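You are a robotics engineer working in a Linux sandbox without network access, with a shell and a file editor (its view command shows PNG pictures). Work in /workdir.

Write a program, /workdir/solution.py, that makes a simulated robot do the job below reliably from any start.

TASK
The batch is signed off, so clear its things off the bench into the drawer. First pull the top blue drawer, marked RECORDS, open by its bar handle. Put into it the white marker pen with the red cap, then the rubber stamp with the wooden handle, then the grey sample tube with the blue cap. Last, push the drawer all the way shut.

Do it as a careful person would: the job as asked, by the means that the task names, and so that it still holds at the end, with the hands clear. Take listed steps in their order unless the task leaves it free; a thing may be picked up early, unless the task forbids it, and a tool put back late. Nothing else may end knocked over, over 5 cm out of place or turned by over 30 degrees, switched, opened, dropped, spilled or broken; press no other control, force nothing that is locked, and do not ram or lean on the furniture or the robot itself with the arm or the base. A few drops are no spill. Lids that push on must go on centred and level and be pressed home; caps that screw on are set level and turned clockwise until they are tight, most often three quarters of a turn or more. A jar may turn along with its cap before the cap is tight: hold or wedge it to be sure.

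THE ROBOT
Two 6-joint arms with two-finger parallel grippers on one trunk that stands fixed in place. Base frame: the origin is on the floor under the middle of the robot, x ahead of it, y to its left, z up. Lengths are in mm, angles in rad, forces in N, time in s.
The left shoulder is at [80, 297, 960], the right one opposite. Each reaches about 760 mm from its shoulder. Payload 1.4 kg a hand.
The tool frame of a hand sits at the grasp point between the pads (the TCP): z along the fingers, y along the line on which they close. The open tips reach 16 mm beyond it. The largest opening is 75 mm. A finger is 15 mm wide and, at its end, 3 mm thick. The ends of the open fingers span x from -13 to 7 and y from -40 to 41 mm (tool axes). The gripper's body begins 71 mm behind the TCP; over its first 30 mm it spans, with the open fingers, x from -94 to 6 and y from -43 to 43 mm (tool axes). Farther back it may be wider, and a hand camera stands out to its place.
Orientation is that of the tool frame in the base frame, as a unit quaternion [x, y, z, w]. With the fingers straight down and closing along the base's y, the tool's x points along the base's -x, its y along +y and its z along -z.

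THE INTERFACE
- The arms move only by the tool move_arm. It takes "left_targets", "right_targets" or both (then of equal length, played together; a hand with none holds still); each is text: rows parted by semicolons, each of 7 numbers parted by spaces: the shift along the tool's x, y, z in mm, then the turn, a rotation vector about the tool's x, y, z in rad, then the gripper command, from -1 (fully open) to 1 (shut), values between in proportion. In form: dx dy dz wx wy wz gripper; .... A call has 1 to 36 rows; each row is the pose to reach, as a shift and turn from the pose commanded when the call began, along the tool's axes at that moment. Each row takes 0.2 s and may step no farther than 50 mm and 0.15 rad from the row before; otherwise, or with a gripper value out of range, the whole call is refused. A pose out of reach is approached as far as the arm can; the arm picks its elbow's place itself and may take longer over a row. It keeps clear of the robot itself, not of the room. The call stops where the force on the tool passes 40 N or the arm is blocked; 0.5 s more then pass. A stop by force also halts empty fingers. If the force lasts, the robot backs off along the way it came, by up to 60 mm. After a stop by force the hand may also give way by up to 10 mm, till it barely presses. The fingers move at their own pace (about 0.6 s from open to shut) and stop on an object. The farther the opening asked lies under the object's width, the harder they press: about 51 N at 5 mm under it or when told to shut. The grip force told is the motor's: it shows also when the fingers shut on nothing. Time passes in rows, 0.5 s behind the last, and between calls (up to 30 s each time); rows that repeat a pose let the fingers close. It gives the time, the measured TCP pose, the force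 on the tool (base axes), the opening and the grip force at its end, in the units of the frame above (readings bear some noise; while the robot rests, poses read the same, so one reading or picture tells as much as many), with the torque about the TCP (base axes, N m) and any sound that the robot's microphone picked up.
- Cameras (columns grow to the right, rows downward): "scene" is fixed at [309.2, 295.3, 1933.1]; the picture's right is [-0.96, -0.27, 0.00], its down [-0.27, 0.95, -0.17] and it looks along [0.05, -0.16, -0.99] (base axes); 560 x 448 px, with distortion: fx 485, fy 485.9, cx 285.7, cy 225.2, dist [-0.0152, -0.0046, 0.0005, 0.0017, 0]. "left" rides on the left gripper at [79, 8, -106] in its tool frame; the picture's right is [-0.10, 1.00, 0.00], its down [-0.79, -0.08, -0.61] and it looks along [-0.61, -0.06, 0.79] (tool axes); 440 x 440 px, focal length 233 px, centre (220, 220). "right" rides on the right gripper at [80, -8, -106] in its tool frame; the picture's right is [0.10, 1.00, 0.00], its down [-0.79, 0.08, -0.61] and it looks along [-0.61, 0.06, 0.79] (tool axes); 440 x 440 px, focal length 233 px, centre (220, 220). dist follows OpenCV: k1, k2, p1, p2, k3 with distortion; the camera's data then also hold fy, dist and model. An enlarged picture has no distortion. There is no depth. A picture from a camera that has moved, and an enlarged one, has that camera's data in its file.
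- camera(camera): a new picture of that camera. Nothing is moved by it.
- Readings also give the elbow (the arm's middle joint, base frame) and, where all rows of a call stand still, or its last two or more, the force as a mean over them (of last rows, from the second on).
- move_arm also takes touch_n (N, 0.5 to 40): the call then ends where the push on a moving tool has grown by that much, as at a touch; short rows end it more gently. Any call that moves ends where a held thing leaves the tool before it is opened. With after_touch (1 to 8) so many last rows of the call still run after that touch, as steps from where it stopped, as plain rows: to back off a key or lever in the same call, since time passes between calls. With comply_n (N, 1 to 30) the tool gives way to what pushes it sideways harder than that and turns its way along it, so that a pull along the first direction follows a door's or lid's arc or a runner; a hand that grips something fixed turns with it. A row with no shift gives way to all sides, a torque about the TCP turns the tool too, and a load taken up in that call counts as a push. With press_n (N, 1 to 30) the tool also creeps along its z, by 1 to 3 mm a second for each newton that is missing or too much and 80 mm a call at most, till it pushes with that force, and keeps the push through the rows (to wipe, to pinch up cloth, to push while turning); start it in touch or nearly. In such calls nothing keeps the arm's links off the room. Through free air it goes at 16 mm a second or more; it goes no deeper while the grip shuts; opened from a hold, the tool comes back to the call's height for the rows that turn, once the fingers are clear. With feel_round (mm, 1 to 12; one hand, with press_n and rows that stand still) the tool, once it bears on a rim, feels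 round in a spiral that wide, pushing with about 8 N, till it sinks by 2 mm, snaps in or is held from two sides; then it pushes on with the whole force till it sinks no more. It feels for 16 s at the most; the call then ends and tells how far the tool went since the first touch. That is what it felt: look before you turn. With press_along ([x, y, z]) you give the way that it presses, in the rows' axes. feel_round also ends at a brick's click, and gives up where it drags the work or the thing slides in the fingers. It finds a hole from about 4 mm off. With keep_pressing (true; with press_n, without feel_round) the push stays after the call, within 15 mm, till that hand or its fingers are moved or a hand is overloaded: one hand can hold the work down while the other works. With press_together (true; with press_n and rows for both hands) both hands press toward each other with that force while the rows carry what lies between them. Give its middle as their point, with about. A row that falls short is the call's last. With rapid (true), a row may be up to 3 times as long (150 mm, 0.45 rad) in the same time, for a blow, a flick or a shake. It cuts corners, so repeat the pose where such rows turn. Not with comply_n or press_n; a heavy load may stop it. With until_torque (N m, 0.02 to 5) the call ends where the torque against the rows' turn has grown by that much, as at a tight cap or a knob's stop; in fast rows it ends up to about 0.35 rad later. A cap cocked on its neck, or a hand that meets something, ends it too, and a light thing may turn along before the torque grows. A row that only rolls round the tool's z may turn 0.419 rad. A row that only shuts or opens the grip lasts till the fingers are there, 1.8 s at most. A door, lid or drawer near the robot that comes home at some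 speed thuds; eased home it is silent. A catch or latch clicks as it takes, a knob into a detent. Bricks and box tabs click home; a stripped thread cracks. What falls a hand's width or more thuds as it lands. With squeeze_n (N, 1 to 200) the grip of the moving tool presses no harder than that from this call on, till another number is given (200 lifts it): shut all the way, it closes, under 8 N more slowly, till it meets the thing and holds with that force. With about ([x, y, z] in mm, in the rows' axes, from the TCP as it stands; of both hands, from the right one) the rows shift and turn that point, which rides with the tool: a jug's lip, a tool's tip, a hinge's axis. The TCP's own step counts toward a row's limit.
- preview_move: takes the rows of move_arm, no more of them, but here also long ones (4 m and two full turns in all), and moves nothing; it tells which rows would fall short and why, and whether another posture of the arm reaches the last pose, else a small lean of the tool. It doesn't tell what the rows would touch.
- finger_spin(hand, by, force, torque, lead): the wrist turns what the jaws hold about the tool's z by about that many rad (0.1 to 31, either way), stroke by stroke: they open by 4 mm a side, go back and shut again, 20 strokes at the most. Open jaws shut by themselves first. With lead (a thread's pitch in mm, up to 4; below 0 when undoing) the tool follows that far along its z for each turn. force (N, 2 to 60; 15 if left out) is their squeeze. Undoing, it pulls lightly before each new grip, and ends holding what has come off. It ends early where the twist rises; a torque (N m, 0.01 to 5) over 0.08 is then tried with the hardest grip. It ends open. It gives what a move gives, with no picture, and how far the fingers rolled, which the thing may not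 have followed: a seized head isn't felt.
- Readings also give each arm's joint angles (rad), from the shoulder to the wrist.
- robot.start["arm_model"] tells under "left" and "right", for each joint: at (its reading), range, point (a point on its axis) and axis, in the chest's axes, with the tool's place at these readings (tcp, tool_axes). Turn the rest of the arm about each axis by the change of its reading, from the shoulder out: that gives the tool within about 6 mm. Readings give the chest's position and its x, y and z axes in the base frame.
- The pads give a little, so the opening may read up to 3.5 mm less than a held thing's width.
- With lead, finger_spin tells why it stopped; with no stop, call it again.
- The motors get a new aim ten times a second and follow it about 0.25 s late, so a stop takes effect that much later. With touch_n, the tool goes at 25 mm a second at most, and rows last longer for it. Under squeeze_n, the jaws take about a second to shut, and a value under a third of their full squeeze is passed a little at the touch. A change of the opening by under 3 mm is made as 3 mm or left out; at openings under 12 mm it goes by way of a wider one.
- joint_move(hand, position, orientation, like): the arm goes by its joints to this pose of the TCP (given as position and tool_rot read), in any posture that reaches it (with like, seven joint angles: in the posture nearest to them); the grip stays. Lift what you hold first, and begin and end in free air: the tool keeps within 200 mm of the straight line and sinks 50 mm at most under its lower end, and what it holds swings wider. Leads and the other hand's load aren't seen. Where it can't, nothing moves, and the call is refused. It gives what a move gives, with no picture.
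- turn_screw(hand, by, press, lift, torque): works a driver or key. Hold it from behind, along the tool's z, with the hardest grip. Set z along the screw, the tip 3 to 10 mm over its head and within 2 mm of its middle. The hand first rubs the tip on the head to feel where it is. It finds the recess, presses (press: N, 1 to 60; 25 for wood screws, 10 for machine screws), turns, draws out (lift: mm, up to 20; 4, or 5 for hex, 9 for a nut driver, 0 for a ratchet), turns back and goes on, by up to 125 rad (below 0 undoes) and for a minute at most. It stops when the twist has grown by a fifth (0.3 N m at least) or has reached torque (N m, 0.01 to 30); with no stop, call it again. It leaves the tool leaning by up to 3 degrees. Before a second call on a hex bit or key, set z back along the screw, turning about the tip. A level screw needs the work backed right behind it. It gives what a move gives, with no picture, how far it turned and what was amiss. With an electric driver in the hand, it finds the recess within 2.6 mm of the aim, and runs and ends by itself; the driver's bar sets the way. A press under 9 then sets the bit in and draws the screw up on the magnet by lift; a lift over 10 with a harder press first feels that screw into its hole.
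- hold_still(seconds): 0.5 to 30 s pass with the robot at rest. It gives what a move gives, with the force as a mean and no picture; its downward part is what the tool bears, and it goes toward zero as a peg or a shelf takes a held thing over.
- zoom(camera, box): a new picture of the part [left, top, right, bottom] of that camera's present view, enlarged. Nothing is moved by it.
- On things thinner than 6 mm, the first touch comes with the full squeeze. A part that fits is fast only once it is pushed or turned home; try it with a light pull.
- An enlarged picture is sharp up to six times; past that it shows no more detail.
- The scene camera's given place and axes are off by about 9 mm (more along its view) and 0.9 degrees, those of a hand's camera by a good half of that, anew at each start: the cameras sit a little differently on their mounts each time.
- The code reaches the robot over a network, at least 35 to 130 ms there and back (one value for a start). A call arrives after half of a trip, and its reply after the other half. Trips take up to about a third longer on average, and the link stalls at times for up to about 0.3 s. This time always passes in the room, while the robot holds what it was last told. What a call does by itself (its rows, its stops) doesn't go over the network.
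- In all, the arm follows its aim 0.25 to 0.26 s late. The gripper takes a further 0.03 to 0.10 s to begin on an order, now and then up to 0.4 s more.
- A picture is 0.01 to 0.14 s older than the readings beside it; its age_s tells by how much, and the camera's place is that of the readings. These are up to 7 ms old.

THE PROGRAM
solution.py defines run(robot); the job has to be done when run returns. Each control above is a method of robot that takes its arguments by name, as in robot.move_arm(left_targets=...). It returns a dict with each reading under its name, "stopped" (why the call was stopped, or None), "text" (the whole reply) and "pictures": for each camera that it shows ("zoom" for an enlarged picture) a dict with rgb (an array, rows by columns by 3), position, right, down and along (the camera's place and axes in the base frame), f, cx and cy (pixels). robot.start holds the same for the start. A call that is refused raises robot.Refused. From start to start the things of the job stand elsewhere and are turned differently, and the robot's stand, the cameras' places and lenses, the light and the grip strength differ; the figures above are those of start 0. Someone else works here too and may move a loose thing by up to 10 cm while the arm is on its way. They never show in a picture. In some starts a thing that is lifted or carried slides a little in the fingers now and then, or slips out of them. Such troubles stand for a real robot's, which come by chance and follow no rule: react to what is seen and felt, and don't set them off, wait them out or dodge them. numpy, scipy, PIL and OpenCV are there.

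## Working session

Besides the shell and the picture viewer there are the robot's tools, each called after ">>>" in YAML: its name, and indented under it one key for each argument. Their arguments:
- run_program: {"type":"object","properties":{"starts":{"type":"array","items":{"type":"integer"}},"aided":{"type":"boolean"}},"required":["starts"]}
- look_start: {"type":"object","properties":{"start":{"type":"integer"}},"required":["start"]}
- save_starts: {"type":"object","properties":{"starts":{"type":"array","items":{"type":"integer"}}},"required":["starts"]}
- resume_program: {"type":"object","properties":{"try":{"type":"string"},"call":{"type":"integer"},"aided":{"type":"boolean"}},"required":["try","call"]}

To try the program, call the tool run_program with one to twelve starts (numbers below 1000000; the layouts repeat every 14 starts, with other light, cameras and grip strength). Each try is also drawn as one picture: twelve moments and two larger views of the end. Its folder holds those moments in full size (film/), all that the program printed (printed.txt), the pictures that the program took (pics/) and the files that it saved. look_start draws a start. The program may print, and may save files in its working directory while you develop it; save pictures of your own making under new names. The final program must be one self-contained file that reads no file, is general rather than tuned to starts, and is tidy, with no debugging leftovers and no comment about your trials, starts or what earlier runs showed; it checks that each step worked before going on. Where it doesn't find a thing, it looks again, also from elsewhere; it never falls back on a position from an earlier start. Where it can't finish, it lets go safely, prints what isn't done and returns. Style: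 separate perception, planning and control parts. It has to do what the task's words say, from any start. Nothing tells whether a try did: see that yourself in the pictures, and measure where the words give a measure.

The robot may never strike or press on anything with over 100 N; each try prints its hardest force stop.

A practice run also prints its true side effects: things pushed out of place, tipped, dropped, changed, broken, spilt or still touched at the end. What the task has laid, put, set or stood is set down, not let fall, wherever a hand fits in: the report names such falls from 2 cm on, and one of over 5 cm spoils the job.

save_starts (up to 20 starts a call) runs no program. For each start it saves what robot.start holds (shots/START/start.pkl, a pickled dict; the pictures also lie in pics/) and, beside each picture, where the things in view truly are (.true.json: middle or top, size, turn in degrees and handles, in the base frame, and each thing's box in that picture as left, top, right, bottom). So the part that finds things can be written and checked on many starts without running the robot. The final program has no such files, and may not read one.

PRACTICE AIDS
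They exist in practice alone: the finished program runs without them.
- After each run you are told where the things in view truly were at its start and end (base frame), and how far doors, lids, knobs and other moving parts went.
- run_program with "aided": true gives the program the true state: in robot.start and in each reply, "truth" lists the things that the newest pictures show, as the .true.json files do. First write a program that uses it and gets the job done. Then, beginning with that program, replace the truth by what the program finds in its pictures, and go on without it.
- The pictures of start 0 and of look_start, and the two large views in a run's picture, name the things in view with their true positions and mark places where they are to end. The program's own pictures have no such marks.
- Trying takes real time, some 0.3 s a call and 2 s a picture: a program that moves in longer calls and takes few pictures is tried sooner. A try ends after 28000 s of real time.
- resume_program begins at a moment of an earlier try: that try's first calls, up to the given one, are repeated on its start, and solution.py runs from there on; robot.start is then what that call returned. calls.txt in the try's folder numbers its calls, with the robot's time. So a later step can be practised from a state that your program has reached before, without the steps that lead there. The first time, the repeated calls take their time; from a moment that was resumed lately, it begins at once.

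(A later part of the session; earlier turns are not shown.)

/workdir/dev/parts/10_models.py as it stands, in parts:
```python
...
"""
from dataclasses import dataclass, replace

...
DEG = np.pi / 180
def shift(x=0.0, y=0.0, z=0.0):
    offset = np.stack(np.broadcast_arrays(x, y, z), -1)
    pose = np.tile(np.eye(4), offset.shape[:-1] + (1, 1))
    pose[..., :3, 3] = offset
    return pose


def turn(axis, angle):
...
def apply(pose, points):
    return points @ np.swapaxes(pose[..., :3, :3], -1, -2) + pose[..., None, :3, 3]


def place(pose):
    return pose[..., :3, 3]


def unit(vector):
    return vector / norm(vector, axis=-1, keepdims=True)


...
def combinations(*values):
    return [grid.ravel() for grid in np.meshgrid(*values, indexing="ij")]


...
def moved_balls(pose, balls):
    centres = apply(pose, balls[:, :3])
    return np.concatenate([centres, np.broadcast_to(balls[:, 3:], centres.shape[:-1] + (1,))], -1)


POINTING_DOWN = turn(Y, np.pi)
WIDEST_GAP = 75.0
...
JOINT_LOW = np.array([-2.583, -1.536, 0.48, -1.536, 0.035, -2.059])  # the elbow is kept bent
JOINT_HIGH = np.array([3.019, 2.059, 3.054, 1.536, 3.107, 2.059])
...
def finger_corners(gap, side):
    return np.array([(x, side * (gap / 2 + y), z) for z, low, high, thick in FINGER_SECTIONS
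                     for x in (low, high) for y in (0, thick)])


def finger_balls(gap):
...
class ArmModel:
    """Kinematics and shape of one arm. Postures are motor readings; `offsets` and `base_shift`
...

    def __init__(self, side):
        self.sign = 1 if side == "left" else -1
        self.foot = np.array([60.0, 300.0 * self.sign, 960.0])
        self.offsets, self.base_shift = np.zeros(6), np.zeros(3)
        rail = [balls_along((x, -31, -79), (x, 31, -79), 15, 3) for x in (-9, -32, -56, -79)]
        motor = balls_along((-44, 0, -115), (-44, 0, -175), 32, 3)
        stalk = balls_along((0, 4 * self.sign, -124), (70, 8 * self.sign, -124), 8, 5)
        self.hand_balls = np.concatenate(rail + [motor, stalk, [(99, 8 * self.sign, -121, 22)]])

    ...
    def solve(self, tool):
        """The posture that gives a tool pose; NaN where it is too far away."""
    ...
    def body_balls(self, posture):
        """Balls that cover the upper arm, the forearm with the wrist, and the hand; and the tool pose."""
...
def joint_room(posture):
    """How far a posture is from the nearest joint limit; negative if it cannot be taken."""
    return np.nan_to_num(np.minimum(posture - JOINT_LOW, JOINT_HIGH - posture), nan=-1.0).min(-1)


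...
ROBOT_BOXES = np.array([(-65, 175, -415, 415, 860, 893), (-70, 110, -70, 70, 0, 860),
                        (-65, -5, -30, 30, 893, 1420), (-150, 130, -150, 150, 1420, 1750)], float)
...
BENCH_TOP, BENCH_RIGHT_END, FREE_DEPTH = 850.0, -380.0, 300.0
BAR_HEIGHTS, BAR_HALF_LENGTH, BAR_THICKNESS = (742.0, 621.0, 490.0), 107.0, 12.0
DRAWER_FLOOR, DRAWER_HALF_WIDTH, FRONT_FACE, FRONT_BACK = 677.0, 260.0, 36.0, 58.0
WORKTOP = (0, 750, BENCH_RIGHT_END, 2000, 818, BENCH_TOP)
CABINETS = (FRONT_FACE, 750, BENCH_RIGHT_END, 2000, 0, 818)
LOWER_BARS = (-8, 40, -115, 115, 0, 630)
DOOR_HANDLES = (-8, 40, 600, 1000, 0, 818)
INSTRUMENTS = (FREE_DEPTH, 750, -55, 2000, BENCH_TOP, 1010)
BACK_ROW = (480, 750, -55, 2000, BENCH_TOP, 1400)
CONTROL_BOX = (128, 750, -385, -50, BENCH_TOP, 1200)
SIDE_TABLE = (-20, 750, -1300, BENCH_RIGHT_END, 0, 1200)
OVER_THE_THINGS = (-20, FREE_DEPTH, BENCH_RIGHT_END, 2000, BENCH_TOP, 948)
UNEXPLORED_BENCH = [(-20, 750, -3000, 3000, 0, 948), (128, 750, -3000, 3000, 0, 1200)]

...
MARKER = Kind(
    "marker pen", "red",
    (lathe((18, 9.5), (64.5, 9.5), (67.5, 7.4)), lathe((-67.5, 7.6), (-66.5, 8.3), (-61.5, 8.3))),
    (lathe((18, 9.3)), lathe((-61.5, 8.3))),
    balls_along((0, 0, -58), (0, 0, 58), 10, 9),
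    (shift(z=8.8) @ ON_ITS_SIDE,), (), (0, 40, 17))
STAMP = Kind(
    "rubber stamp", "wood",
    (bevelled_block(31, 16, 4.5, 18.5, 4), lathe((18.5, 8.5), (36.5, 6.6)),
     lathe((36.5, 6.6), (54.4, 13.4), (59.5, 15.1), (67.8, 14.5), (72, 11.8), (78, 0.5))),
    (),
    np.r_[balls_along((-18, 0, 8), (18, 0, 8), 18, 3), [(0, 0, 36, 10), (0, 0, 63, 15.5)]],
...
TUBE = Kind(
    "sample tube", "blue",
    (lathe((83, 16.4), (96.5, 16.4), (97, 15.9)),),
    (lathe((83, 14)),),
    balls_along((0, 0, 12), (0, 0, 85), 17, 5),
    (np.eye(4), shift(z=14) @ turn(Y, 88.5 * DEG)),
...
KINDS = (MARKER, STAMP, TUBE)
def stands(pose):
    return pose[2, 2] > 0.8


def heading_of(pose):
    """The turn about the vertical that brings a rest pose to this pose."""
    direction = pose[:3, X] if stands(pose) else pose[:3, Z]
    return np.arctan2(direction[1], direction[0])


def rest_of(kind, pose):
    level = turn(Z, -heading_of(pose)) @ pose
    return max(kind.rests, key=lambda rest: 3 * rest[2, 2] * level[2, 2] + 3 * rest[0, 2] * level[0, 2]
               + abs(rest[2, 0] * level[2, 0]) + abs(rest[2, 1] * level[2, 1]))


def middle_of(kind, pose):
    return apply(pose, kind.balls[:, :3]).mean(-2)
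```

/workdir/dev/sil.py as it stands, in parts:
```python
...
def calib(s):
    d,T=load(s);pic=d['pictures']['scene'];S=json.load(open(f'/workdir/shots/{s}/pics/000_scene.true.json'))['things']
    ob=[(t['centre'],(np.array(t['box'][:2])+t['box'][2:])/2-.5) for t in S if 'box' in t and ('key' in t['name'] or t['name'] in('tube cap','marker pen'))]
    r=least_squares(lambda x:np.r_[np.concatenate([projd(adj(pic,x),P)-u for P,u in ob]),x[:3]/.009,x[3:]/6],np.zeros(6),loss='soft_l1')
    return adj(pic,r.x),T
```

View /workdir/v/t.png

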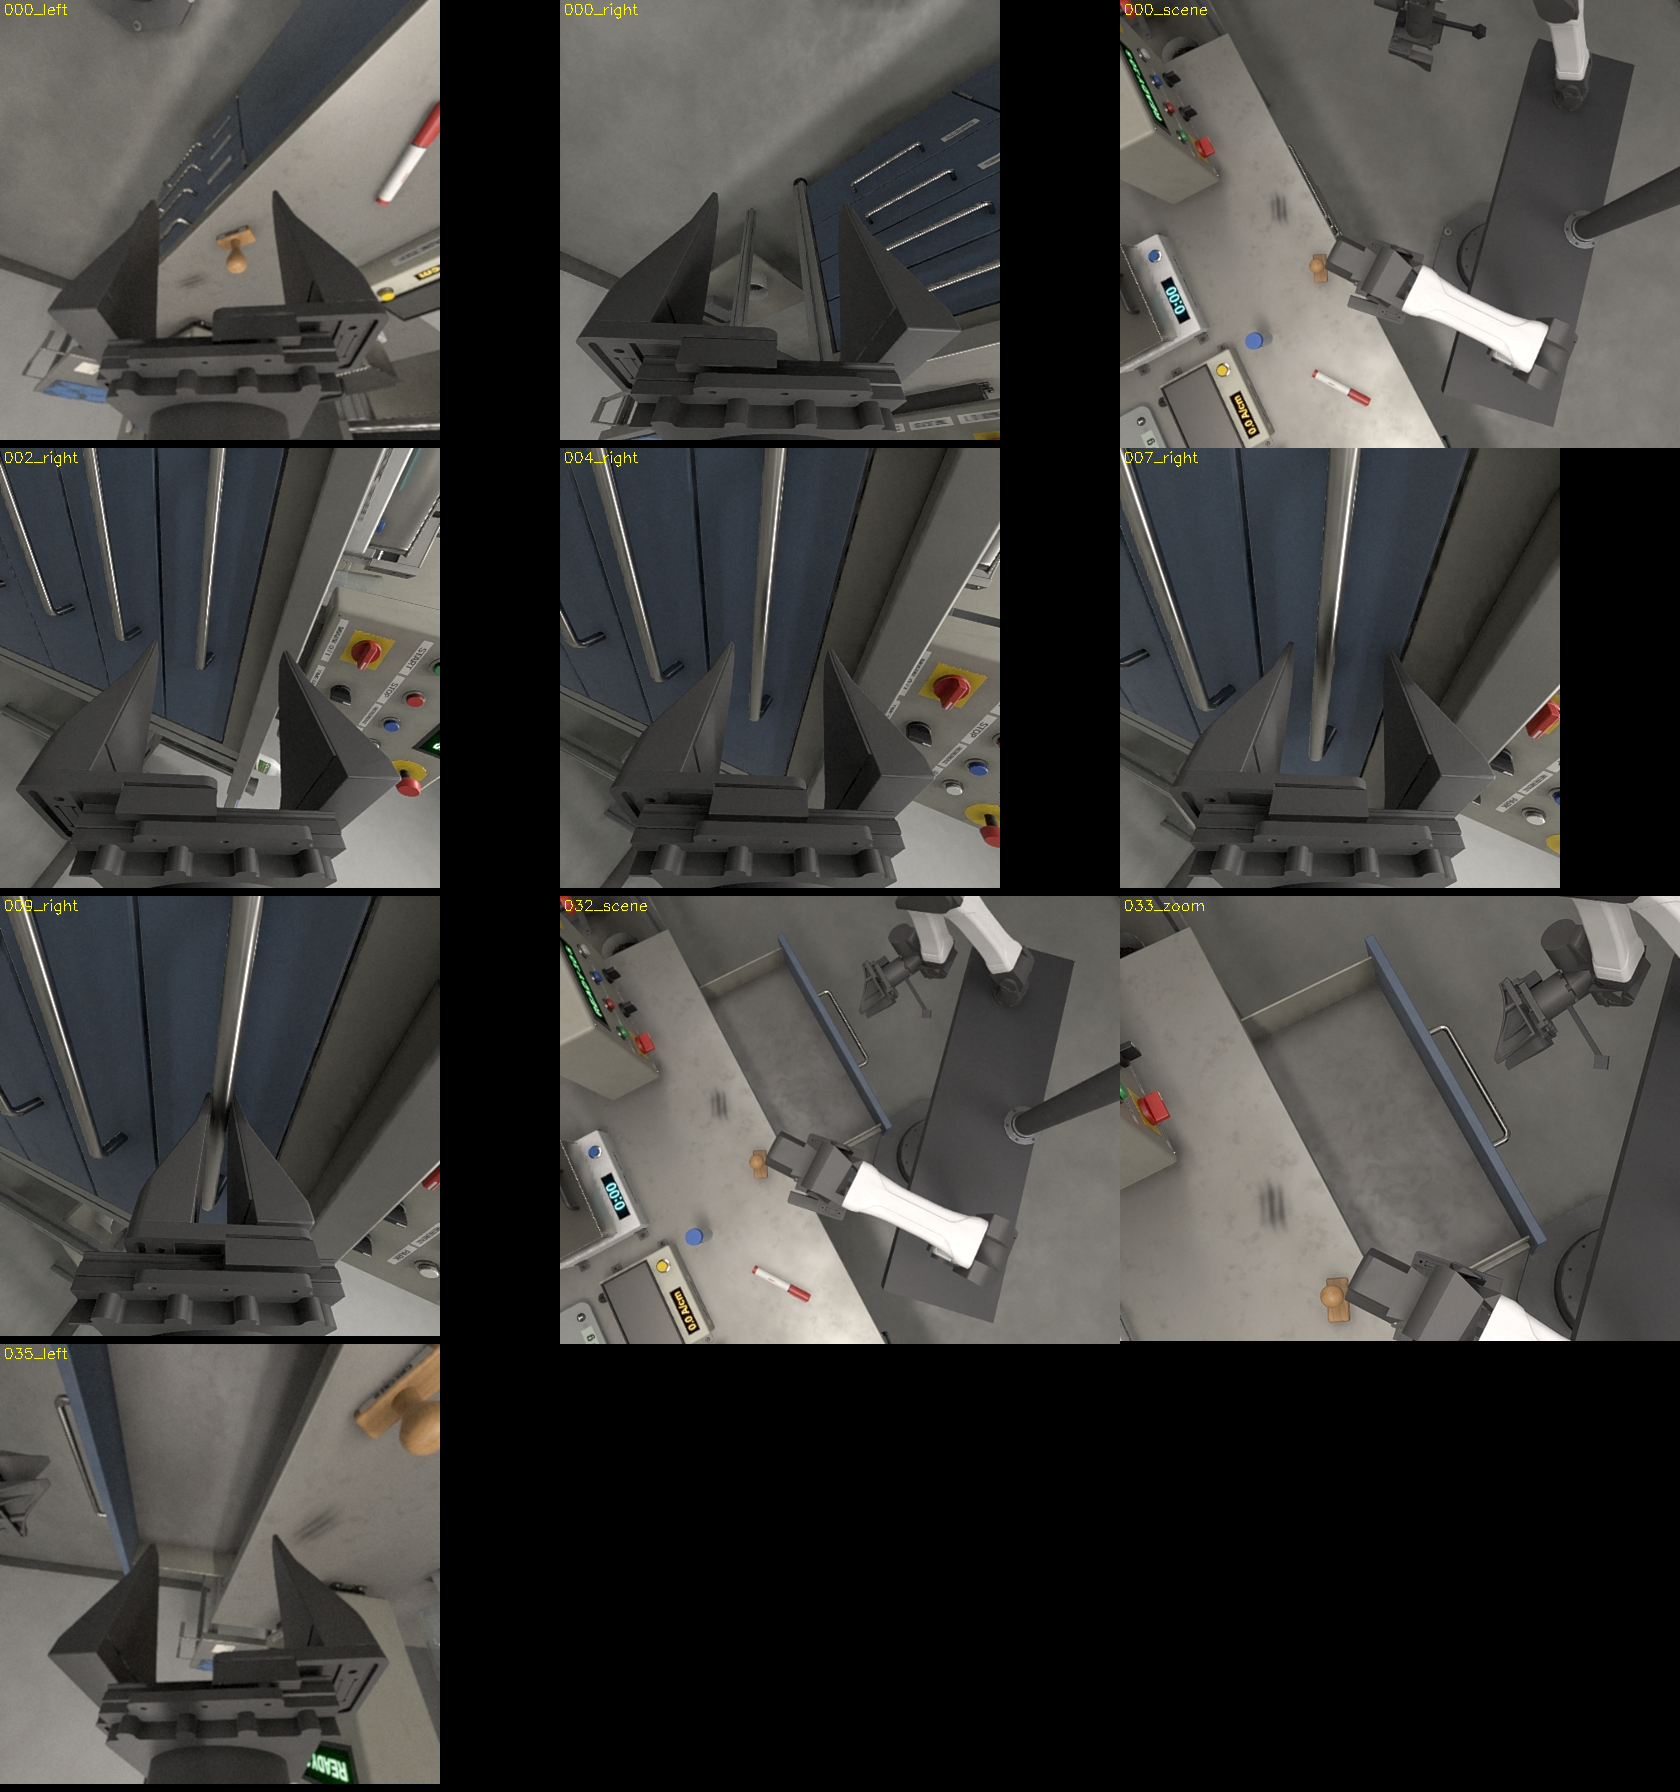

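```bash
cd /workdir; cat > dev/parts/30_planning.py <<'EOF'
# ======================================================================================
# Planning: clearance, routes, viewpoints, the pull on the drawer, grasps and landings
# ======================================================================================

LEVERS = np.array([450, 450, 350, 220, 170, 150.0])  # mm that the hand moves per rad of each joint
JOINT_MARGIN = 0.05
TRAVEL_MARGIN, CLOSE_MARGIN, DRAWER_MARGIN = 32.0, 9.0, 22.0
BACK_OFF, BAR_BACK_OFF, LIFT = 45.0, 55.0, 35.0
LEAST_OPENING, AMPLE_OPENING = 220.0, 340.0
RANDOM = np.random.default_rng(0)


def box_distance(points, boxes):
    nearest = np.full(points.shape[:-1], 1e4, np.float32)
    axes = np.moveaxis(points, -1, 0).astype(np.float32, order="C")
    for box in np.asarray(boxes, np.float32):
        x, y, z = (np.maximum(box[2 * i] - axes[i], axes[i] - box[2 * i + 1]) for i in range(3))
        outside = np.sqrt(np.maximum(x, 0) ** 2 + np.maximum(y, 0) ** 2 + np.maximum(z, 0) ** 2)
        nearest = np.minimum(nearest, outside + np.minimum(np.maximum(np.maximum(x, y), z), 0))
    return nearest


def ball_distance(points, balls):
    if not len(balls):
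        return np.full(points.shape[:-1], 1e4)
    return (cdist(points.reshape(-1, 3), balls[:, :3]) - balls[:, 3]).min(1).reshape(points.shape[:-1])


def travel(postures, others):
    return norm((postures - others) * LEVERS, axis=-1)


@dataclass(frozen=True)
class Space:
    """What one arm has to keep clear of. Only the fingers and their load may meet the touchable items."""
    arm: ArmModel
    bench: np.ndarray
    boxes: tuple
    balls: np.ndarray
    touchable_boxes: tuple = ()
    touchable_balls: np.ndarray = field(default_factory=lambda: np.zeros((0, 4)))
    gap: float = WIDEST_GAP
    load: np.ndarray = field(default_factory=lambda: np.zeros((0, 4)))  # in the tool frame

    def touching(self, *boxes):
        return replace(self, boxes=tuple(box for box in self.boxes if box not in boxes),
                       touchable_boxes=self.touchable_boxes + boxes)

    def holding(self, kind, held):
        return replace(self, load=moved_balls(held, kind.balls))

    def distance(self, points):
        return np.minimum.reduce([box_distance(apply(inv(self.bench), points), self.boxes),
                                  box_distance(points, ROBOT_BOXES), ball_distance(points, self.balls)])

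    def clearance(self, postures):
        """The least distance to an obstacle for each posture; far below zero if it cannot be taken."""
        flat = postures.reshape(-1, 6)
        result = np.full(len(flat), -1e3)
        usable = np.flatnonzero(joint_room(flat) > 0)
        for i in range(0, len(usable), 200):
            result[usable[i:i + 200]] = self._clearance(flat[usable[i:i + 200]])
        return result.reshape(postures.shape[:-1])

    def _clearance(self, postures):
        upper, fore, hand, tool = self.arm.body_balls(postures)
        tips = moved_balls(tool, np.r_[finger_balls(self.gap), self.load])
        body = np.concatenate([fore, hand], 1)
        every = np.concatenate([upper, body, tips], 1)
        touchable = np.minimum(box_distance(apply(inv(self.bench), body[..., :3]), self.touchable_boxes),
                               ball_distance(body[..., :3], self.touchable_balls))
        shoulder = np.broadcast_to(np.r_[self.arm.foot - (0, 0, 15), 55], (len(postures), 1, 4))
        own, end = np.concatenate([upper, shoulder], 1)[:, None], np.concatenate([hand, tips], 1)[:, :, None]
        to_itself = norm(end[..., :3] - own[..., :3], axis=-1) - end[..., 3] - own[..., 3]
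        return np.minimum.reduce([(self.distance(every[..., :3]) - every[..., 3]).min(1),
                                  (touchable - body[..., 3]).min(1), to_itself.min((1, 2))])

    def rate(self, tools):
        """For rows of tool poses to be taken in turn: their postures, joint room and clearance."""
        postures = self.arm.solve(tools)
        room = joint_room(postures).min(-1)
        clear = np.full(len(postures), -1e3)
        clear[room > JOINT_MARGIN] = self.clearance(postures[room > JOINT_MARGIN]).min(-1)
        return postures, room, clear


def free_space(world, arm, idle_balls, target=None):
    """The obstacles for an arm; the thing of the kind `target` counts as touchable."""
    balls = np.r_[world.thing_balls(k for k in world.things if k is not target), idle_balls]
    return Space(arm, world.bench, world.furniture(), balls,
                 touchable_balls=world.thing_balls(k for k in world.things if k is target))


def plan_route(space, start, goal, leeway=None, margins=(TRAVEL_MARGIN, 20.0, CLOSE_MARGIN)):
    """Postures that lead to the goal, or None. `leeway` is a further clearance, reckoned from tool poses."""
    ends = np.clip([start, goal], JOINT_LOW + 0.01, JOINT_HIGH - 0.01)
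    measures = [space.clearance] + ([lambda postures: leeway(space.arm.tool(postures))] if leeway else [])
    at_ends = [measure(ends) for measure in measures]
    for margin in margins:
        def passable(postures):
            relief = 0.2 * travel(postures[:, None], ends) - 4
            return np.all([measure(postures) >= np.minimum((there + relief).min(1), margin)
                           for measure, there in zip(measures, at_ends)], 0)

        route = search_roadmap(ends, passable, space.arm)
        if route is not None:
            return route
    return None


def roadmap_postures(ends, arm, count):
    along = ends[0] + RANDOM.uniform(0, 1, (count, 1)) * (ends[1] - ends[0])
    along[::3] = ends[RANDOM.integers(2, size=len(along[::3]))]
    size = RANDOM.uniform(0.15, 1, (count, 1))
    tools = arm.tool(along)
    moved = turn(Z, RANDOM.normal(0, 0.4, count) * size[:, 0]) @ tools
    moved[:, :3, 3] = place(tools) + size * RANDOM.normal((0, 0, 50), (110, 110, 80), (count, 3))
    return np.r_[arm.solve(moved), along + size * RANDOM.normal(0, 0.45, (count, 6))]


def search_roadmap(ends, passable, arm):
    """A roadmap search that checks only the legs of the routes that it considers."""
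    def leg_is_free(a, b):
        return passable(np.linspace(a, b, int(travel(a, b) / 14) + 2)).all()

    if leg_is_free(*ends):
        return ends[1:]
    nodes = roadmap_postures(ends, arm, 400)
    nodes = np.r_[ends, nodes[passable(nodes)][:350]]
    cost = cdist(nodes * LEVERS, nodes * LEVERS) ** 1.7
    checked = set()
    for _ in range(80):
        before = dijkstra(cost, indices=1, return_predecessors=True)[1]
        if before[0] < 0:
            return None
        path = [0]
        while path[-1] != 1:
            path.append(before[path[-1]])
        legs = set(zip(path, path[1:]))
        blocked = [(a, b) for a, b in legs - checked if not leg_is_free(nodes[a], nodes[b])]
        checked |= legs
        for a, b in blocked:
            cost[a, b] = cost[b, a] = 0
        if not blocked:
            route = [0]
            while route[-1] != 1:
                ahead = path[path.index(route[-1]) + 1:]
                route.append(next((n for n in ahead[:0:-1] if leg_is_free(nodes[route[-1]], nodes[n])), ahead[0]))
            return nodes[route[1:]]
    return None


def carrying_leeway(world, kind, held, upright):
    """Keeps a load over the bench or the drawer, where it can be picked up again, and about level."""
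    def leeway(tools):
        things = tools @ held
        lean = np.arccos(np.clip(things[:, 2, :3] @ upright[2, :3], -1, 1))
        return np.minimum(world.inset(middle_of(kind, things)), TRAVEL_MARGIN + 60 * (0.5 - lean))
    return leeway


def plan_views(space, targets, ranges, elevations, near, acceptable=None):
    """Postures from which the hand camera has all targets in the part of its picture that the fingers
    leave free, the best first."""
    count, middle, arm = 6000, targets.mean(0), space.arm
    outward = np.arctan2(*(middle - arm.foot)[1::-1])
    tools = (turn(Z, outward + RANDOM.uniform(-1.2, 1.2, count))
             @ turn(Y, np.pi / 2 + RANDOM.uniform(*elevations, count)) @ turn(Z, RANDOM.uniform(-1.7, 1.7, count)))
    sight = unit(RANDOM.uniform((-0.35, -0.6, 1), (0.35, -0.35, 1), (count, 3)))
    sight *= RANDOM.uniform(*ranges, (count, 1))
    tools[:, :3, 3] = middle - apply(tools @ arm.mount, sight[:, None])[:, 0]
    cameras = tools @ arm.mount
    seen = apply(inv(cameras), targets)
    across, down = seen[..., 0] / abs(seen[..., 2]), seen[..., 1] / abs(seen[..., 2])
    framing = np.minimum.reduce([0.9 - abs(across), down + 0.92, -0.13 - down]).min(1)
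    postures = arm.solve(tools)
    keep = (framing > 0) & (joint_room(postures) > 2 * JOINT_MARGIN)
    if acceptable:
        keep &= acceptable(place(cameras))
    score = 6 * np.minimum(framing, 0.2) - travel(postures, near) / 400
    best = np.flatnonzero(keep)[np.argsort(-score[keep])][:500]
    eyes = place(cameras[best])
    sight_lines = np.linspace(eyes, middle + 50 * unit(eyes - middle), 10)
    hidden = space.touching(OVER_THE_THINGS).distance(sight_lines).min(0) < 0
    clear = space.clearance(postures[best])
    score = np.where(hidden | (clear < 20), -np.inf, score[best] + np.minimum(clear, 45) / 20)
    return postures[best[np.argsort(-score)[:min(3, np.isfinite(score).sum())]]]


def plan_parking(space, eye, targets, near):
    """A folded posture that leaves the targets in the sight of a camera at `eye`."""
    heading, out, height, pitch = combinations(np.arange(-80, 81, 10) * DEG, (190, 230, 270), (1000, 1050, 1100),
                                               np.array([55, 70, 85]) * DEG)
    tools = shift(*space.arm.foot[:2]) @ turn(Z, heading) @ shift(out, 0, height) @ turn(Y, np.pi / 2 + pitch)
    postures, room, clear = space.rate(tools[:, None])
    postures, clear = postures[clear > 0, 0], clear[clear > 0]
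    sight_lines = np.linspace(targets, eye, 16).reshape(-1, 3)
    body = np.concatenate(space.arm.body_balls(postures)[:3], 1)
    aside = (ball_distance(body[..., :3], np.c_[sight_lines, np.zeros(len(sight_lines))]) - body[..., 3]).min(1)
    return postures[np.argmax(3 * np.minimum(clear, 50) + np.minimum(aside, 130) - travel(postures, near) / 30)]


@dataclass(frozen=True)
class Pull:
    arm: ArmModel
    grip: np.ndarray  # the tool on the shut drawer's bar, in the bench frame
    opening: float
    score: float


BAR_GAP = 50.0


def plan_pull(space):
    """The hold on the bar that draws the drawer out farthest and with most room, or None."""
    pitch, yaw, roll, along = combinations(np.arange(5, 41, 7) * DEG, np.arange(-40, 41, 8) * DEG,
                                           (-np.pi / 2, np.pi / 2), (-60, -30, 0, 30, 60))
    grips = (shift(0, along, BAR_HEIGHTS[0]) @ turn(Y, pitch) @ turn(Z, yaw) @ turn(Y, np.pi / 2)
             @ turn(Z, roll) @ shift(x=5))
    space = replace(space, gap=BAR_GAP).touching(CABINETS, *drawer_boxes(0))
    openings = np.arange(0, AMPLE_OPENING + 1, 20)
    front = apply(space.bench @ shift(-openings), np.linspace((0, -290, 780), (0, 290, 780), 30))
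    openings = openings[np.minimum.accumulate(box_distance(front, ROBOT_BOXES).min(1)) > 25]
    on_bar = space.bench @ shift(-openings) @ grips[:, None]
    tools = np.stack([on_bar, on_bar @ shift(z=-BAR_BACK_OFF)], 2)
    postures = space.arm.solve(tools)
    room = np.minimum.accumulate(joint_room(postures).min(2), 1)
    usable = (room[:, openings >= LEAST_OPENING] > 1.6 * JOINT_MARGIN).any(1)
    clear = np.full(room.shape, -1e3)
    clear[usable] = np.minimum.accumulate(space.clearance(postures[usable]).min(2), 1)
    score = (openings / 25 + 12 * np.minimum(room, 0.3) + np.minimum(clear, 30) / 6
             - (abs(yaw) * 2 + abs(pitch - 20 * DEG) * 2 + abs(along) / 70)[:, None])
    score[(room < 1.6 * JOINT_MARGIN) | (clear < CLOSE_MARGIN) | (openings < LEAST_OPENING)] = -np.inf
    best, step = np.unravel_index(np.argmax(score), score.shape)
    return Pull(space.arm, grips[best], openings[step], score[best, step]) if np.isfinite(score.max()) else None


@dataclass(frozen=True)
class Grasp:
    arm: ArmModel
    kind: Kind
    hold: np.ndarray  # the tool in the frame of the thing as it rests
    held: np.ndarray  # the thing in the tool frame, once the fingers have shut
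    gap: float
    width: float
    score: float


def grasp_candidates(kind, pose):
    """Tool poses, the thing's pose in each after closing, how awkward each is, and the width to be gripped."""
    if stands(pose):
        height, width = kind.standing_grip
        heading, lean = combinations(np.arange(0, 360, 7.5) * DEG, np.arange(-14, 64, 7) * DEG)
        tools = (shift(*apply(pose, np.array([[0, 0, height]]))[0]) @ turn(Z, heading) @ turn(Y, -lean)
                 @ POINTING_DOWN @ shift(x=5))
        return tools, inv(tools) @ pose, (abs(lean - 10 * DEG) / (35 * DEG)) ** 2, width
    middle, half_length, width = kind.lying_grip
    along, flip, skew, lean, roll = combinations(
        np.unique(middle + half_length * np.array([-1, -0.5, 0, 0.5, 1])), (0, np.pi),
        np.array([-34, -22, -11, 0, 11, 22, 34]) * DEG, np.array([-20, -10, 0, 10, 20, 28, 35, 42]) * DEG,
        np.array([-14, -7, 0, 7, 14]) * DEG)
    centre = shift(*apply(pose, np.c_[0 * along, 0 * along, along]).T) @ turn(Z, heading_of(pose) + flip)
    attitude = turn(X, roll) @ turn(Y, -lean) @ POINTING_DOWN
    tips = apply(attitude, np.r_[finger_corners(width + 10, 1)[:4], finger_corners(width + 10, -1)[:4]])
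    level = pose[2, 3] - rest_of(kind, pose)[2, 3]
    lowest = np.maximum(level - place(centre)[:, 2], -11)
    aligned = shift(-tips[..., 0].mean(1), -tips[..., 1].mean(1), lowest - tips[..., 2].min(1)) @ attitude
    awkward = (skew / (20 * DEG)) ** 2 + (roll / (11 * DEG)) ** 2 + (lean / (30 * DEG)) ** 2 + ((along - middle) / 40) ** 2
    return centre @ turn(Z, skew) @ aligned, inv(centre @ aligned) @ pose, awkward, width


def lifted(tools):
    """Raised, and drawn back a little if the fingers lean."""
    back = -0.4 * LIFT * tools[..., :3, Z]
    return shift(back[..., 0], back[..., 1], LIFT) @ tools


def taking_poses(tools):
    return np.stack([tools @ shift(z=-BACK_OFF), tools @ shift(z=-BACK_OFF / 2), tools, lifted(tools)], -3)


def plan_grasps(space, world, kind):
    """The grasps that the arm can make on a thing, the best first."""
    pose = world.things[kind]
    tools, held, awkward, width = grasp_candidates(kind, pose)
    poses = taking_poses(tools)
    room = joint_room(space.arm.solve(poses)).min(1)
    score = 10 * np.minimum(room, 0.3) - awkward
    order = np.argsort(-np.where(room > JOINT_MARGIN, score, -np.inf))[:min(400, np.sum(room > JOINT_MARGIN))]
    space, grasps = space.touching(*world.supports(pose)), []
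    for gap, penalty in ((WIDEST_GAP, 0), (width + 26, 1)):
        clear = replace(space, gap=gap).rate(poses[order])[2]
        grasps += [Grasp(space.arm, kind, inv(pose) @ tools[i], held[i], gap, width,
                         score[i] + min(c, 28) / 5 - penalty) for i, c in zip(order, clear) if c > CLOSE_MARGIN]
    return sorted(grasps, key=lambda grasp: -grasp.score)


def leaving_poses(tools):
    return np.stack([shift(z=LIFT + 10) @ tools, tools, tools @ shift(z=-BACK_OFF)], -3)


def rate_landings(space, world, grasp, level, spots):
    """Poses of the held thing on spots (x, y in the bench frame) of a level, with joint room and clearance."""
    index, heading = combinations(np.arange(len(spots)), np.arange(0, 360, 15) * DEG)
    rest = rest_of(grasp.kind, world.things[grasp.kind])
    centred = shift(*-middle_of(grasp.kind, rest)[:2]) @ rest
    poses = world.bench @ shift(*spots[index].T, level) @ turn(Z, heading) @ centred
    space = replace(space, gap=grasp.gap, touchable_balls=np.zeros((0, 4))).holding(grasp.kind, grasp.held)
    postures, room, clear = space.touching(*world.supports(poses[0])).rate(leaving_poses(poses @ inv(grasp.held)))
    reach = travel(postures[:, 1], space.arm.solve(world.things[grasp.kind] @ grasp.hold))
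    return poses, room, clear, np.nan_to_num(reach)


def plan_landing_in_drawer(space, world, grasp):
    """Where to set the held thing down in the drawer, and a score; or None."""
    spots = np.array(combinations(np.arange(FRONT_BACK - world.opening + 45, -39, 25), np.arange(-200, 201, 33))).T
    poses, room, clear, reach = rate_landings(space, world, grasp, DRAWER_FLOOR, spots)
    score = np.minimum(clear, 48) / 6 + 8 * np.minimum(room, 0.25) - reach / 400
    best = np.argmax(np.where(clear > DRAWER_MARGIN, score, -np.inf))
    return (poses[best], score[best]) if clear[best] > DRAWER_MARGIN else None


def plan_landing_on_bench(space, world, grasp):
    """A free spot on the bench, as handy for the arm as may be, and a score; or None."""
    spots = np.array(combinations(np.arange(55, 220, 40), np.arange(0, 801, 50))).T
    poses, room, clear, reach = rate_landings(space, world, grasp, BENCH_TOP, spots)
    middles = middle_of(grasp.kind, poses)
    apart = ball_distance(middles, world.thing_balls(k for k in world.things if k is not grasp.kind))
    handy = -abs(norm((middles - space.arm.foot)[:, :2], axis=1) - 380) / 30
    if not stands(poses[0]):
        handy += 4 * abs(np.sum(poses[:, :2, Z] * unit((middles - space.arm.foot)[:, :2]), 1))
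    score = np.minimum(clear, 28) / 6 + 8 * np.minimum(room, 0.25) + np.minimum(apart, 200) / 25 + handy - reach / 800
    best = np.argmax(np.where(clear > CLOSE_MARGIN + 3, score, -np.inf))
    return (poses[best], score[best]) if clear[best] > CLOSE_MARGIN + 3 else None


def distinct(grasps, count):
    """The best grasps that differ in how the hand leans on the thing."""
    chosen = []
    for grasp in grasps:
        up = (grasp.hold[2, :3] if grasp.kind.standing_grip else grasp.held[:3, :3].ravel())
        if all(norm(up - other) > 0.15 for _, other in chosen):
            chosen.append((grasp, up))
    return [grasp for grasp, _ in chosen[:count]]


def plan_transfer(space, world, kind, plan_landing):
    """The best grasp that also has a landing, or None."""
    best, best_score = None, -np.inf
    for grasp in distinct(plan_grasps(space, world, kind), 6):
        if grasp.score + 9 < best_score:
            break
        landing = plan_landing(space, world, grasp)
        if landing and grasp.score + landing[1] > best_score:
            best, best_score = grasp, grasp.score + landing[1]
    return best


EOF
python3 - <<'EOF'
import re
p='/workdir/dev/parts/10_models.py'
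s=open(p).read()
s=s.replace("from dataclasses import dataclass, replace","from dataclasses import dataclass, field, replace")
s=s.replace("""    def __init__(self, side):
        self.sign = 1 if side == "left" else -1
""","""    def __init__(self, side, mount):
        self.side, self.sign = side, 1 if side == "left" else -1
        self.mount = mount  # the hand camera in the tool frame
""")
s+='''
def drawer_boxes(opening):
    """The drawer's floor, its bar, its front and its sides."""
    back, side = FRONT_BACK - opening, DRAWER_HALF_WIDTH
    return ((back, 60, -side, side, 650, DRAWER_FLOOR),
            (-7 - opening, FRONT_FACE - opening, -114, 114, BAR_HEIGHTS[0] - 7, BAR_HEIGHTS[0] + 7),
            (FRONT_FACE - opening, back, -290, 290, 650, 782),
            (back, 60, side, side + 20, 650, 775), (back, 60, -side - 20, -side, 650, 775))


class World:
    """What is known of the room: the bench frame, how far the drawer is out and where the things are."""

    def __init__(self):
        self.bench = None
        self.drawer_found = False
        self.opening = 0.0
        self.things = {}

    def local(self, points):
        return apply(inv(self.bench), np.reshape(points, (-1, 3))).reshape(np.shape(points))

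    def furniture(self):
        if not self.drawer_found:
            return UNEXPLORED_BENCH
        return (WORKTOP, CABINETS, LOWER_BARS, DOOR_HANDLES, INSTRUMENTS, BACK_ROW, CONTROL_BOX, SIDE_TABLE,
                *drawer_boxes(self.opening))

    def supports(self, pose):
        """The furniture that a thing at this pose rests on."""
        return (WORKTOP, CABINETS) if pose[2, 3] > BENCH_TOP - 50 else drawer_boxes(self.opening)[:1]

    def bench_inset(self, points):
        """How far points lie within the free part of the bench, seen from above."""
        x, y, _ = np.moveaxis(self.local(points), -1, 0)
        inset = np.minimum(x, FREE_DEPTH + 30 - x)
        if not self.drawer_found:
            return inset
        return np.minimum.reduce([inset, y - BENCH_RIGHT_END, np.maximum(y - CONTROL_BOX[3], CONTROL_BOX[0] - x)])

    def drawer_inset(self, points):
        x, y, _ = np.moveaxis(self.local(points), -1, 0)
        return np.minimum.reduce([x - FRONT_BACK + self.opening, 120 - x, DRAWER_HALF_WIDTH - abs(y)])

    def inset(self, points):
        return np.maximum(self.bench_inset(points), self.drawer_inset(points))

    def in_drawer(self, kind):
        return kind in self.things and self.things[kind][2, 3] < BENCH_TOP - 50

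    def thing_balls(self, kinds):
        return np.concatenate([np.zeros((0, 4))] + [moved_balls(self.things[k], k.balls) for k in kinds])


'''
s=s.replace("UNEXPLORED_BENCH = [(-20, 750, -3000, 3000, 0, 948), (128, 750, -3000, 3000, 0, 1200)]","UNEXPLORED_BENCH = ((-20, 750, -3000, 3000, 0, 948), (128, 750, -3000, 3000, 0, 1200))")
s=s.replace("middle_of(kind, pose):\n    return apply(pose, kind.balls[:, :3]).mean(-2)\n\n\n\n","middle_of(kind, pose):\n    return apply(pose, kind.balls[:, :3]).mean(-2)\n\n\n")
open(p,'w').write(s)
EOF
cat > dev/lib.py <<'EOF'
import glob,pickle,json,time,sys
for _f in sorted(glob.glob('/workdir/dev/parts/[1-5]*.py')): exec(compile(open(_f).read(),_f,'exec'))
sys.path.insert(0,'/workdir/dev'); from show import grid
np.set_printoptions(precision=2,suppress=True,linewidth=170)
def load(s):
    d=pickle.load(open(f'/workdir/shots/{s}/start.pkl','rb'));T={}
    for c in ('left','right','scene'):
        for t in json.load(open(f'/workdir/shots/{s}/pics/000_{c}.true.json'))['things']: T[t['name']]=t
    return d,T
NAMES={MARKER:'marker pen',STAMP:'rubber stamp',TUBE:'short tool tube'}
def true_pose(kind,t): return shift(*t['centre'][:2],850)@turn(Z,t['yaw']*DEG)@kind.rests[0]
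def true_bench(t): return shift(*t['handles'][0][:2])@turn(Z,np.arctan2(-t['axis'][1],-t['axis'][0]))
def layout(s):
    T={}
    for k in (s%14,s%14+14): T.update(load(k)[1])
    w=World(); w.bench=true_bench(T['top right drawer']); w.drawer_found=True
    for k,n in NAMES.items():
        if n in T: w.things[k]=true_pose(k,T[n])
    return w
def tool_of(r,h):
    p=shift(*r[h+'_position']); p[:3,:3]=Rotation.from_quat(r[h+'_tool_rot']).as_matrix(); return p
def cam_of(pic):
    p=shift(*pic['position']); p[:3,:3]=np.c_[pic['right'],pic['down'],pic['along']]; return p
def q_of(r,h): return np.array(r[h+'_joint angles'])[[0,1,3,4,5,6]]
EOF
cat > dev/tp.py <<'EOF'
exec(open('/workdir/dev/lib.py').read())
def ang(t): z=t[:3,2]; return round(np.degrees(np.arccos(-z[2])))
for s in map(int,sys.argv[1:]):
    d,_=load(s); w=layout(s); t0=time.time()
    A={h:ArmModel(h,inv(tool_of(d,h))@cam_of(d['pictures'][h])) for h in('left','right')}
    Q={h:q_of(d,h) for h in A}
    none=np.zeros((0,4))
    pulls=[plan_pull(free_space(w,A[h],none)) for h in A]
    print('L',s,'things',len(w.things),[p and (p.arm.side,p.opening,round(p.score,1),p.grip[:3,2].round(2),p.grip[1,3].round()) for p in pulls],'%.1fs'%(time.time()-t0))
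    pull=max([p for p in pulls if p],key=lambda p:p.score); w.opening=pull.opening
    for k in KINDS:
        if k not in w.things: continue
        t0=time.time(); sp=free_space(w,A['left'],none,k)
        G=plan_grasps(sp,w,k); g=plan_transfer(sp,w,k,plan_landing_in_drawer)
        if g is None:
            g=plan_transfer(sp,w,k,plan_landing_on_bench)
            print('   ',k.name,len(G),'NO DIRECT; bench:',g and (ang(w.things[k]@g.hold),w.local(place(plan_landing_on_bench(sp,w,g)[0]))),'%.1fs'%(time.time()-t0)); del w.things[k]; continue
        land,sc=plan_landing_in_drawer(sp,w,g); t1=time.time()
        tool=w.things[k]@g.hold; q0=A['left'].solve(lifted(tool)); q1=A['left'].solve(leaving_poses(land@inv(g.held))[0])
        cs=replace(sp,touchable_balls=none,gap=g.width).holding(k,g.held)
        r=plan_route(cs,q0,q1,carrying_leeway(w,k,g.held,w.things[k])); t2=time.time()
        vs=free_space(w,A['left'],none); vs=replace(vs,boxes=vs.boxes+(OVER_THE_THINGS,))
        V=plan_views(vs,apply(w.things[k],k.balls[:,:3]),(210,330),(.5,1.6),A['left'].solve(tool@shift(z=-45)))
        print('   ',k.name,len(G),'tilt',ang(tool),'gap',g.gap,'gs %.1f'%g.score,'land',w.local(middle_of(k,land)).round(),'ls %.1f'%sc,'route',None if r is None else len(r),'views',len(V),'%.1f %.1f %.1fs'%(t1-t0,t2-t1,time.time()-t2))
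        w.things[k]=land
EOF
python3 dev/tp.py 0 1 2 3 4 5 6 7 8 9 10 11 12 13
```

```text
L 0 things 3 [('left', np.float64(240.0), np.float64(16.0), array([ 0.76, -0.53, -0.37]), np.float64(4.0)), ('right', np.float64(340.0), np.float64(21.5), array([ 0.94,  0.14, -0.32]), np.float64(-25.0))] 0.4s
    marker pen 800 tilt 0 gap 75.0 gs 8.6 land [-137.   97.  686.] ls 8.3 route 4 views 3 0.8 0.2 0.0s
    rubber stamp 434 tilt 14 gap 75.0 gs 8.6 land [-212.  130.  702.] ls 7.9 route 3 views 3 0.6 0.1 0.0s
    sample tube 177 tilt 35 gap 75.0 gs 8.1 land [-112.  -35.  726.] ls 8.8 route 3 views 3 0.3 0.2 0.0s
L 1 things 3 [('left', np.float64(240.0), np.float64(16.0), array([ 0.76, -0.53, -0.37]), np.float64(4.0)), ('right', np.float64(340.0), np.float64(21.5), array([ 0.94,  0.14, -0.32]), np.float64(-25.0))] 0.4s
    marker pen 612 tilt 0 gap 75.0 gs 8.3 land [-137.   97.  686.] ls 8.0 route 6 views 3 0.8 0.9 0.0s
    rubber stamp 308 tilt 35 gap 75.0 gs 8.1 land [-162.  -35.  702.] ls 8.8 route 3 views 3 0.4 0.1 0.0s
    sample tube 460 tilt 14 gap 75.0 gs 8.6 land [-212.   64.  726.] ls 7.2 route 2 views 3 0.6 0.1 0.0s
L 2 things 3 [('left', np.float64(240.0), np.float64(16.0), array([ 0.76, -0.53, -0.37]), np.float64(4.0)), ('right', np.float64(340.0), np.float64(21.5), array([ 0.94,  0.14, -0.32]), np.float64(-25.0))] 0.4s
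    marker pen 794 tilt 0 gap 75.0 gs 8.6 land [-137.   97.  686.] ls 8.3 route 3 views 3 0.8 0.6 0.0s
    rubber stamp 451 tilt 42 gap 75.0 gs 7.8 land [-162.  -68.  702.] ls 7.9 route 4 views 3 0.7 0.3 0.0s
    sample tube 308 tilt 21 gap 75.0 gs 8.5 land [-187.  163.  726.] ls 8.3 route 3 views 3 0.3 0.1 0.0s
L 3 things 3 [('left', np.float64(260.0), np.float64(17.1), array([ 0.8 , -0.53, -0.28]), np.float64(34.0)), ('right', np.float64(340.0), np.float64(19.9), array([ 0.89, -0.14, -0.43]), np.float64(5.0))] 0.2s
    marker pen 752 tilt 0 gap 75.0 gs 8.6 land [-137.  163.  686.] ls 6.5 route 5 views 3 0.6 0.6 0.0s
    rubber stamp 146 tilt 28 gap 75.0 gs 8.1 land [-162.   64.  702.] ls 8.7 route 4 views 3 0.2 0.2 0.0s
    sample tube 306 tilt 49 gap 75.0 gs 7.4 land [-112.  -35.  726.] ls 6.8 route 3 views 3 0.5 0.1 0.0s
L 4 things 3 [('left', np.float64(240.0), np.float64(16.0), array([ 0.76, -0.53, -0.37]), np.float64(4.0)), ('right', np.float64(340.0), np.float64(21.5), array([ 0.94,  0.14, -0.32]), np.float64(-25.0))] 0.3s
    marker pen 752 tilt 0 gap 75.0 gs 8.6 land [-162.   97.  686.] ls 8.0 route 4 views 3 0.7 0.3 0.0s
    rubber stamp 233 tilt 14 gap 75.0 gs 8.6 land [-112.  163.  702.] ls 6.8 route 3 views 3 0.3 0.1 0.0s
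    sample tube 548 tilt 42 gap 75.0 gs 7.8 land [-162.  -35.  726.] ls 8.2 route 3 views 3 0.5 0.1 0.0s
L 5 things 3 [('left', np.float64(240.0), np.float64(14.4), array([ 0.69, -0.64, -0.34]), np.float64(64.0)), ('right', np.float64(340.0), np.float64(22.2), array([ 0.95,  0.  , -0.33]), np.float64(5.0))] 0.2s
    marker pen 607 tilt 10 gap 75.0 gs 8.2 land [-87. 163. 686.] ls 5.3 route 4 views 3 0.4 0.1 0.0s
    rubber stamp 138 tilt 42 gap 75.0 gs 7.8 land [-187.   64.  702.] ls 7.0 route 4 views 3 0.2 0.1 0.0s
    sample tube 252 tilt 21 gap 75.0 gs 8.5 land [-212.  163.  726.] ls 7.4 route 3 views 3 0.2 0.1 0.0s
L 6 things 3 [('left', np.float64(340.0), np.float64(19.7), array([ 0.72, -0.64, -0.25]), np.float64(34.0)), None] 0.1s
    marker pen 568 tilt 10 gap 75.0 gs 8.2 land [-137.   64.  686.] ls 8.0 route 7 views 3 0.5 0.2 0.0s
    rubber stamp 200 tilt 49 gap 75.0 gs 7.4 land [-162.  -68.  702.] ls 7.8 route 3 views 3 0.3 0.1 0.0s
    sample tube 368 tilt 14 gap 75.0 gs 8.6 land [-112.  163.  726.] ls 8.7 route 3 views 3 0.2 0.1 0.0s
L 7 things 3 [None, ('right', np.float64(300.0), np.float64(16.3), array([ 0.72,  0.64, -0.25]), np.float64(-56.0))] 0.3s
    marker pen 562 tilt 10 gap 75.0 gs 8.5 land [-122.   64.  686.] ls 8.1 route 4 views 3 0.9 0.1 0.0s
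    rubber stamp 265 tilt 28 gap 75.0 gs 8.3 land [-122. -101.  702.] ls 8.7 route 4 views 3 0.3 0.1 0.0s
    sample tube 566 tilt 14 gap 75.0 gs 8.1 land [-97. 196. 726.] ls 6.6 route 4 views 3 0.8 0.2 0.0s
L 8 things 3 [('left', np.float64(260.0), np.float64(16.7), array([ 0.86, -0.28, -0.42]), np.float64(-55.0)), ('right', np.float64(340.0), np.float64(17.1), array([ 0.86,  0.28, -0.42]), np.float64(-55.0))] 0.3s
    marker pen 676 tilt 0 gap 75.0 gs 8.6 land [-137.   97.  686.] ls 8.3 route 4 views 3 0.9 0.1 0.0s
    rubber stamp 574 tilt 21 gap 75.0 gs 8.5 land [-162.  -35.  702.] ls 8.5 route 4 views 3 0.6 0.2 0.0s
    sample tube 436 tilt 28 gap 75.0 gs 8.3 land [-137. -134.  726.] ls 8.5 route 3 views 3 0.4 0.1 0.0s
L 9 things 3 [None, None] 0.3sTraceback (most recent call last):
  File "/workdir/dev/tp.py", line 10, in <module>
    pull=max([p for p in pulls if p],key=lambda p:p.score); w.opening=pull.opening
ValueError: max() iterable argument is empty
```

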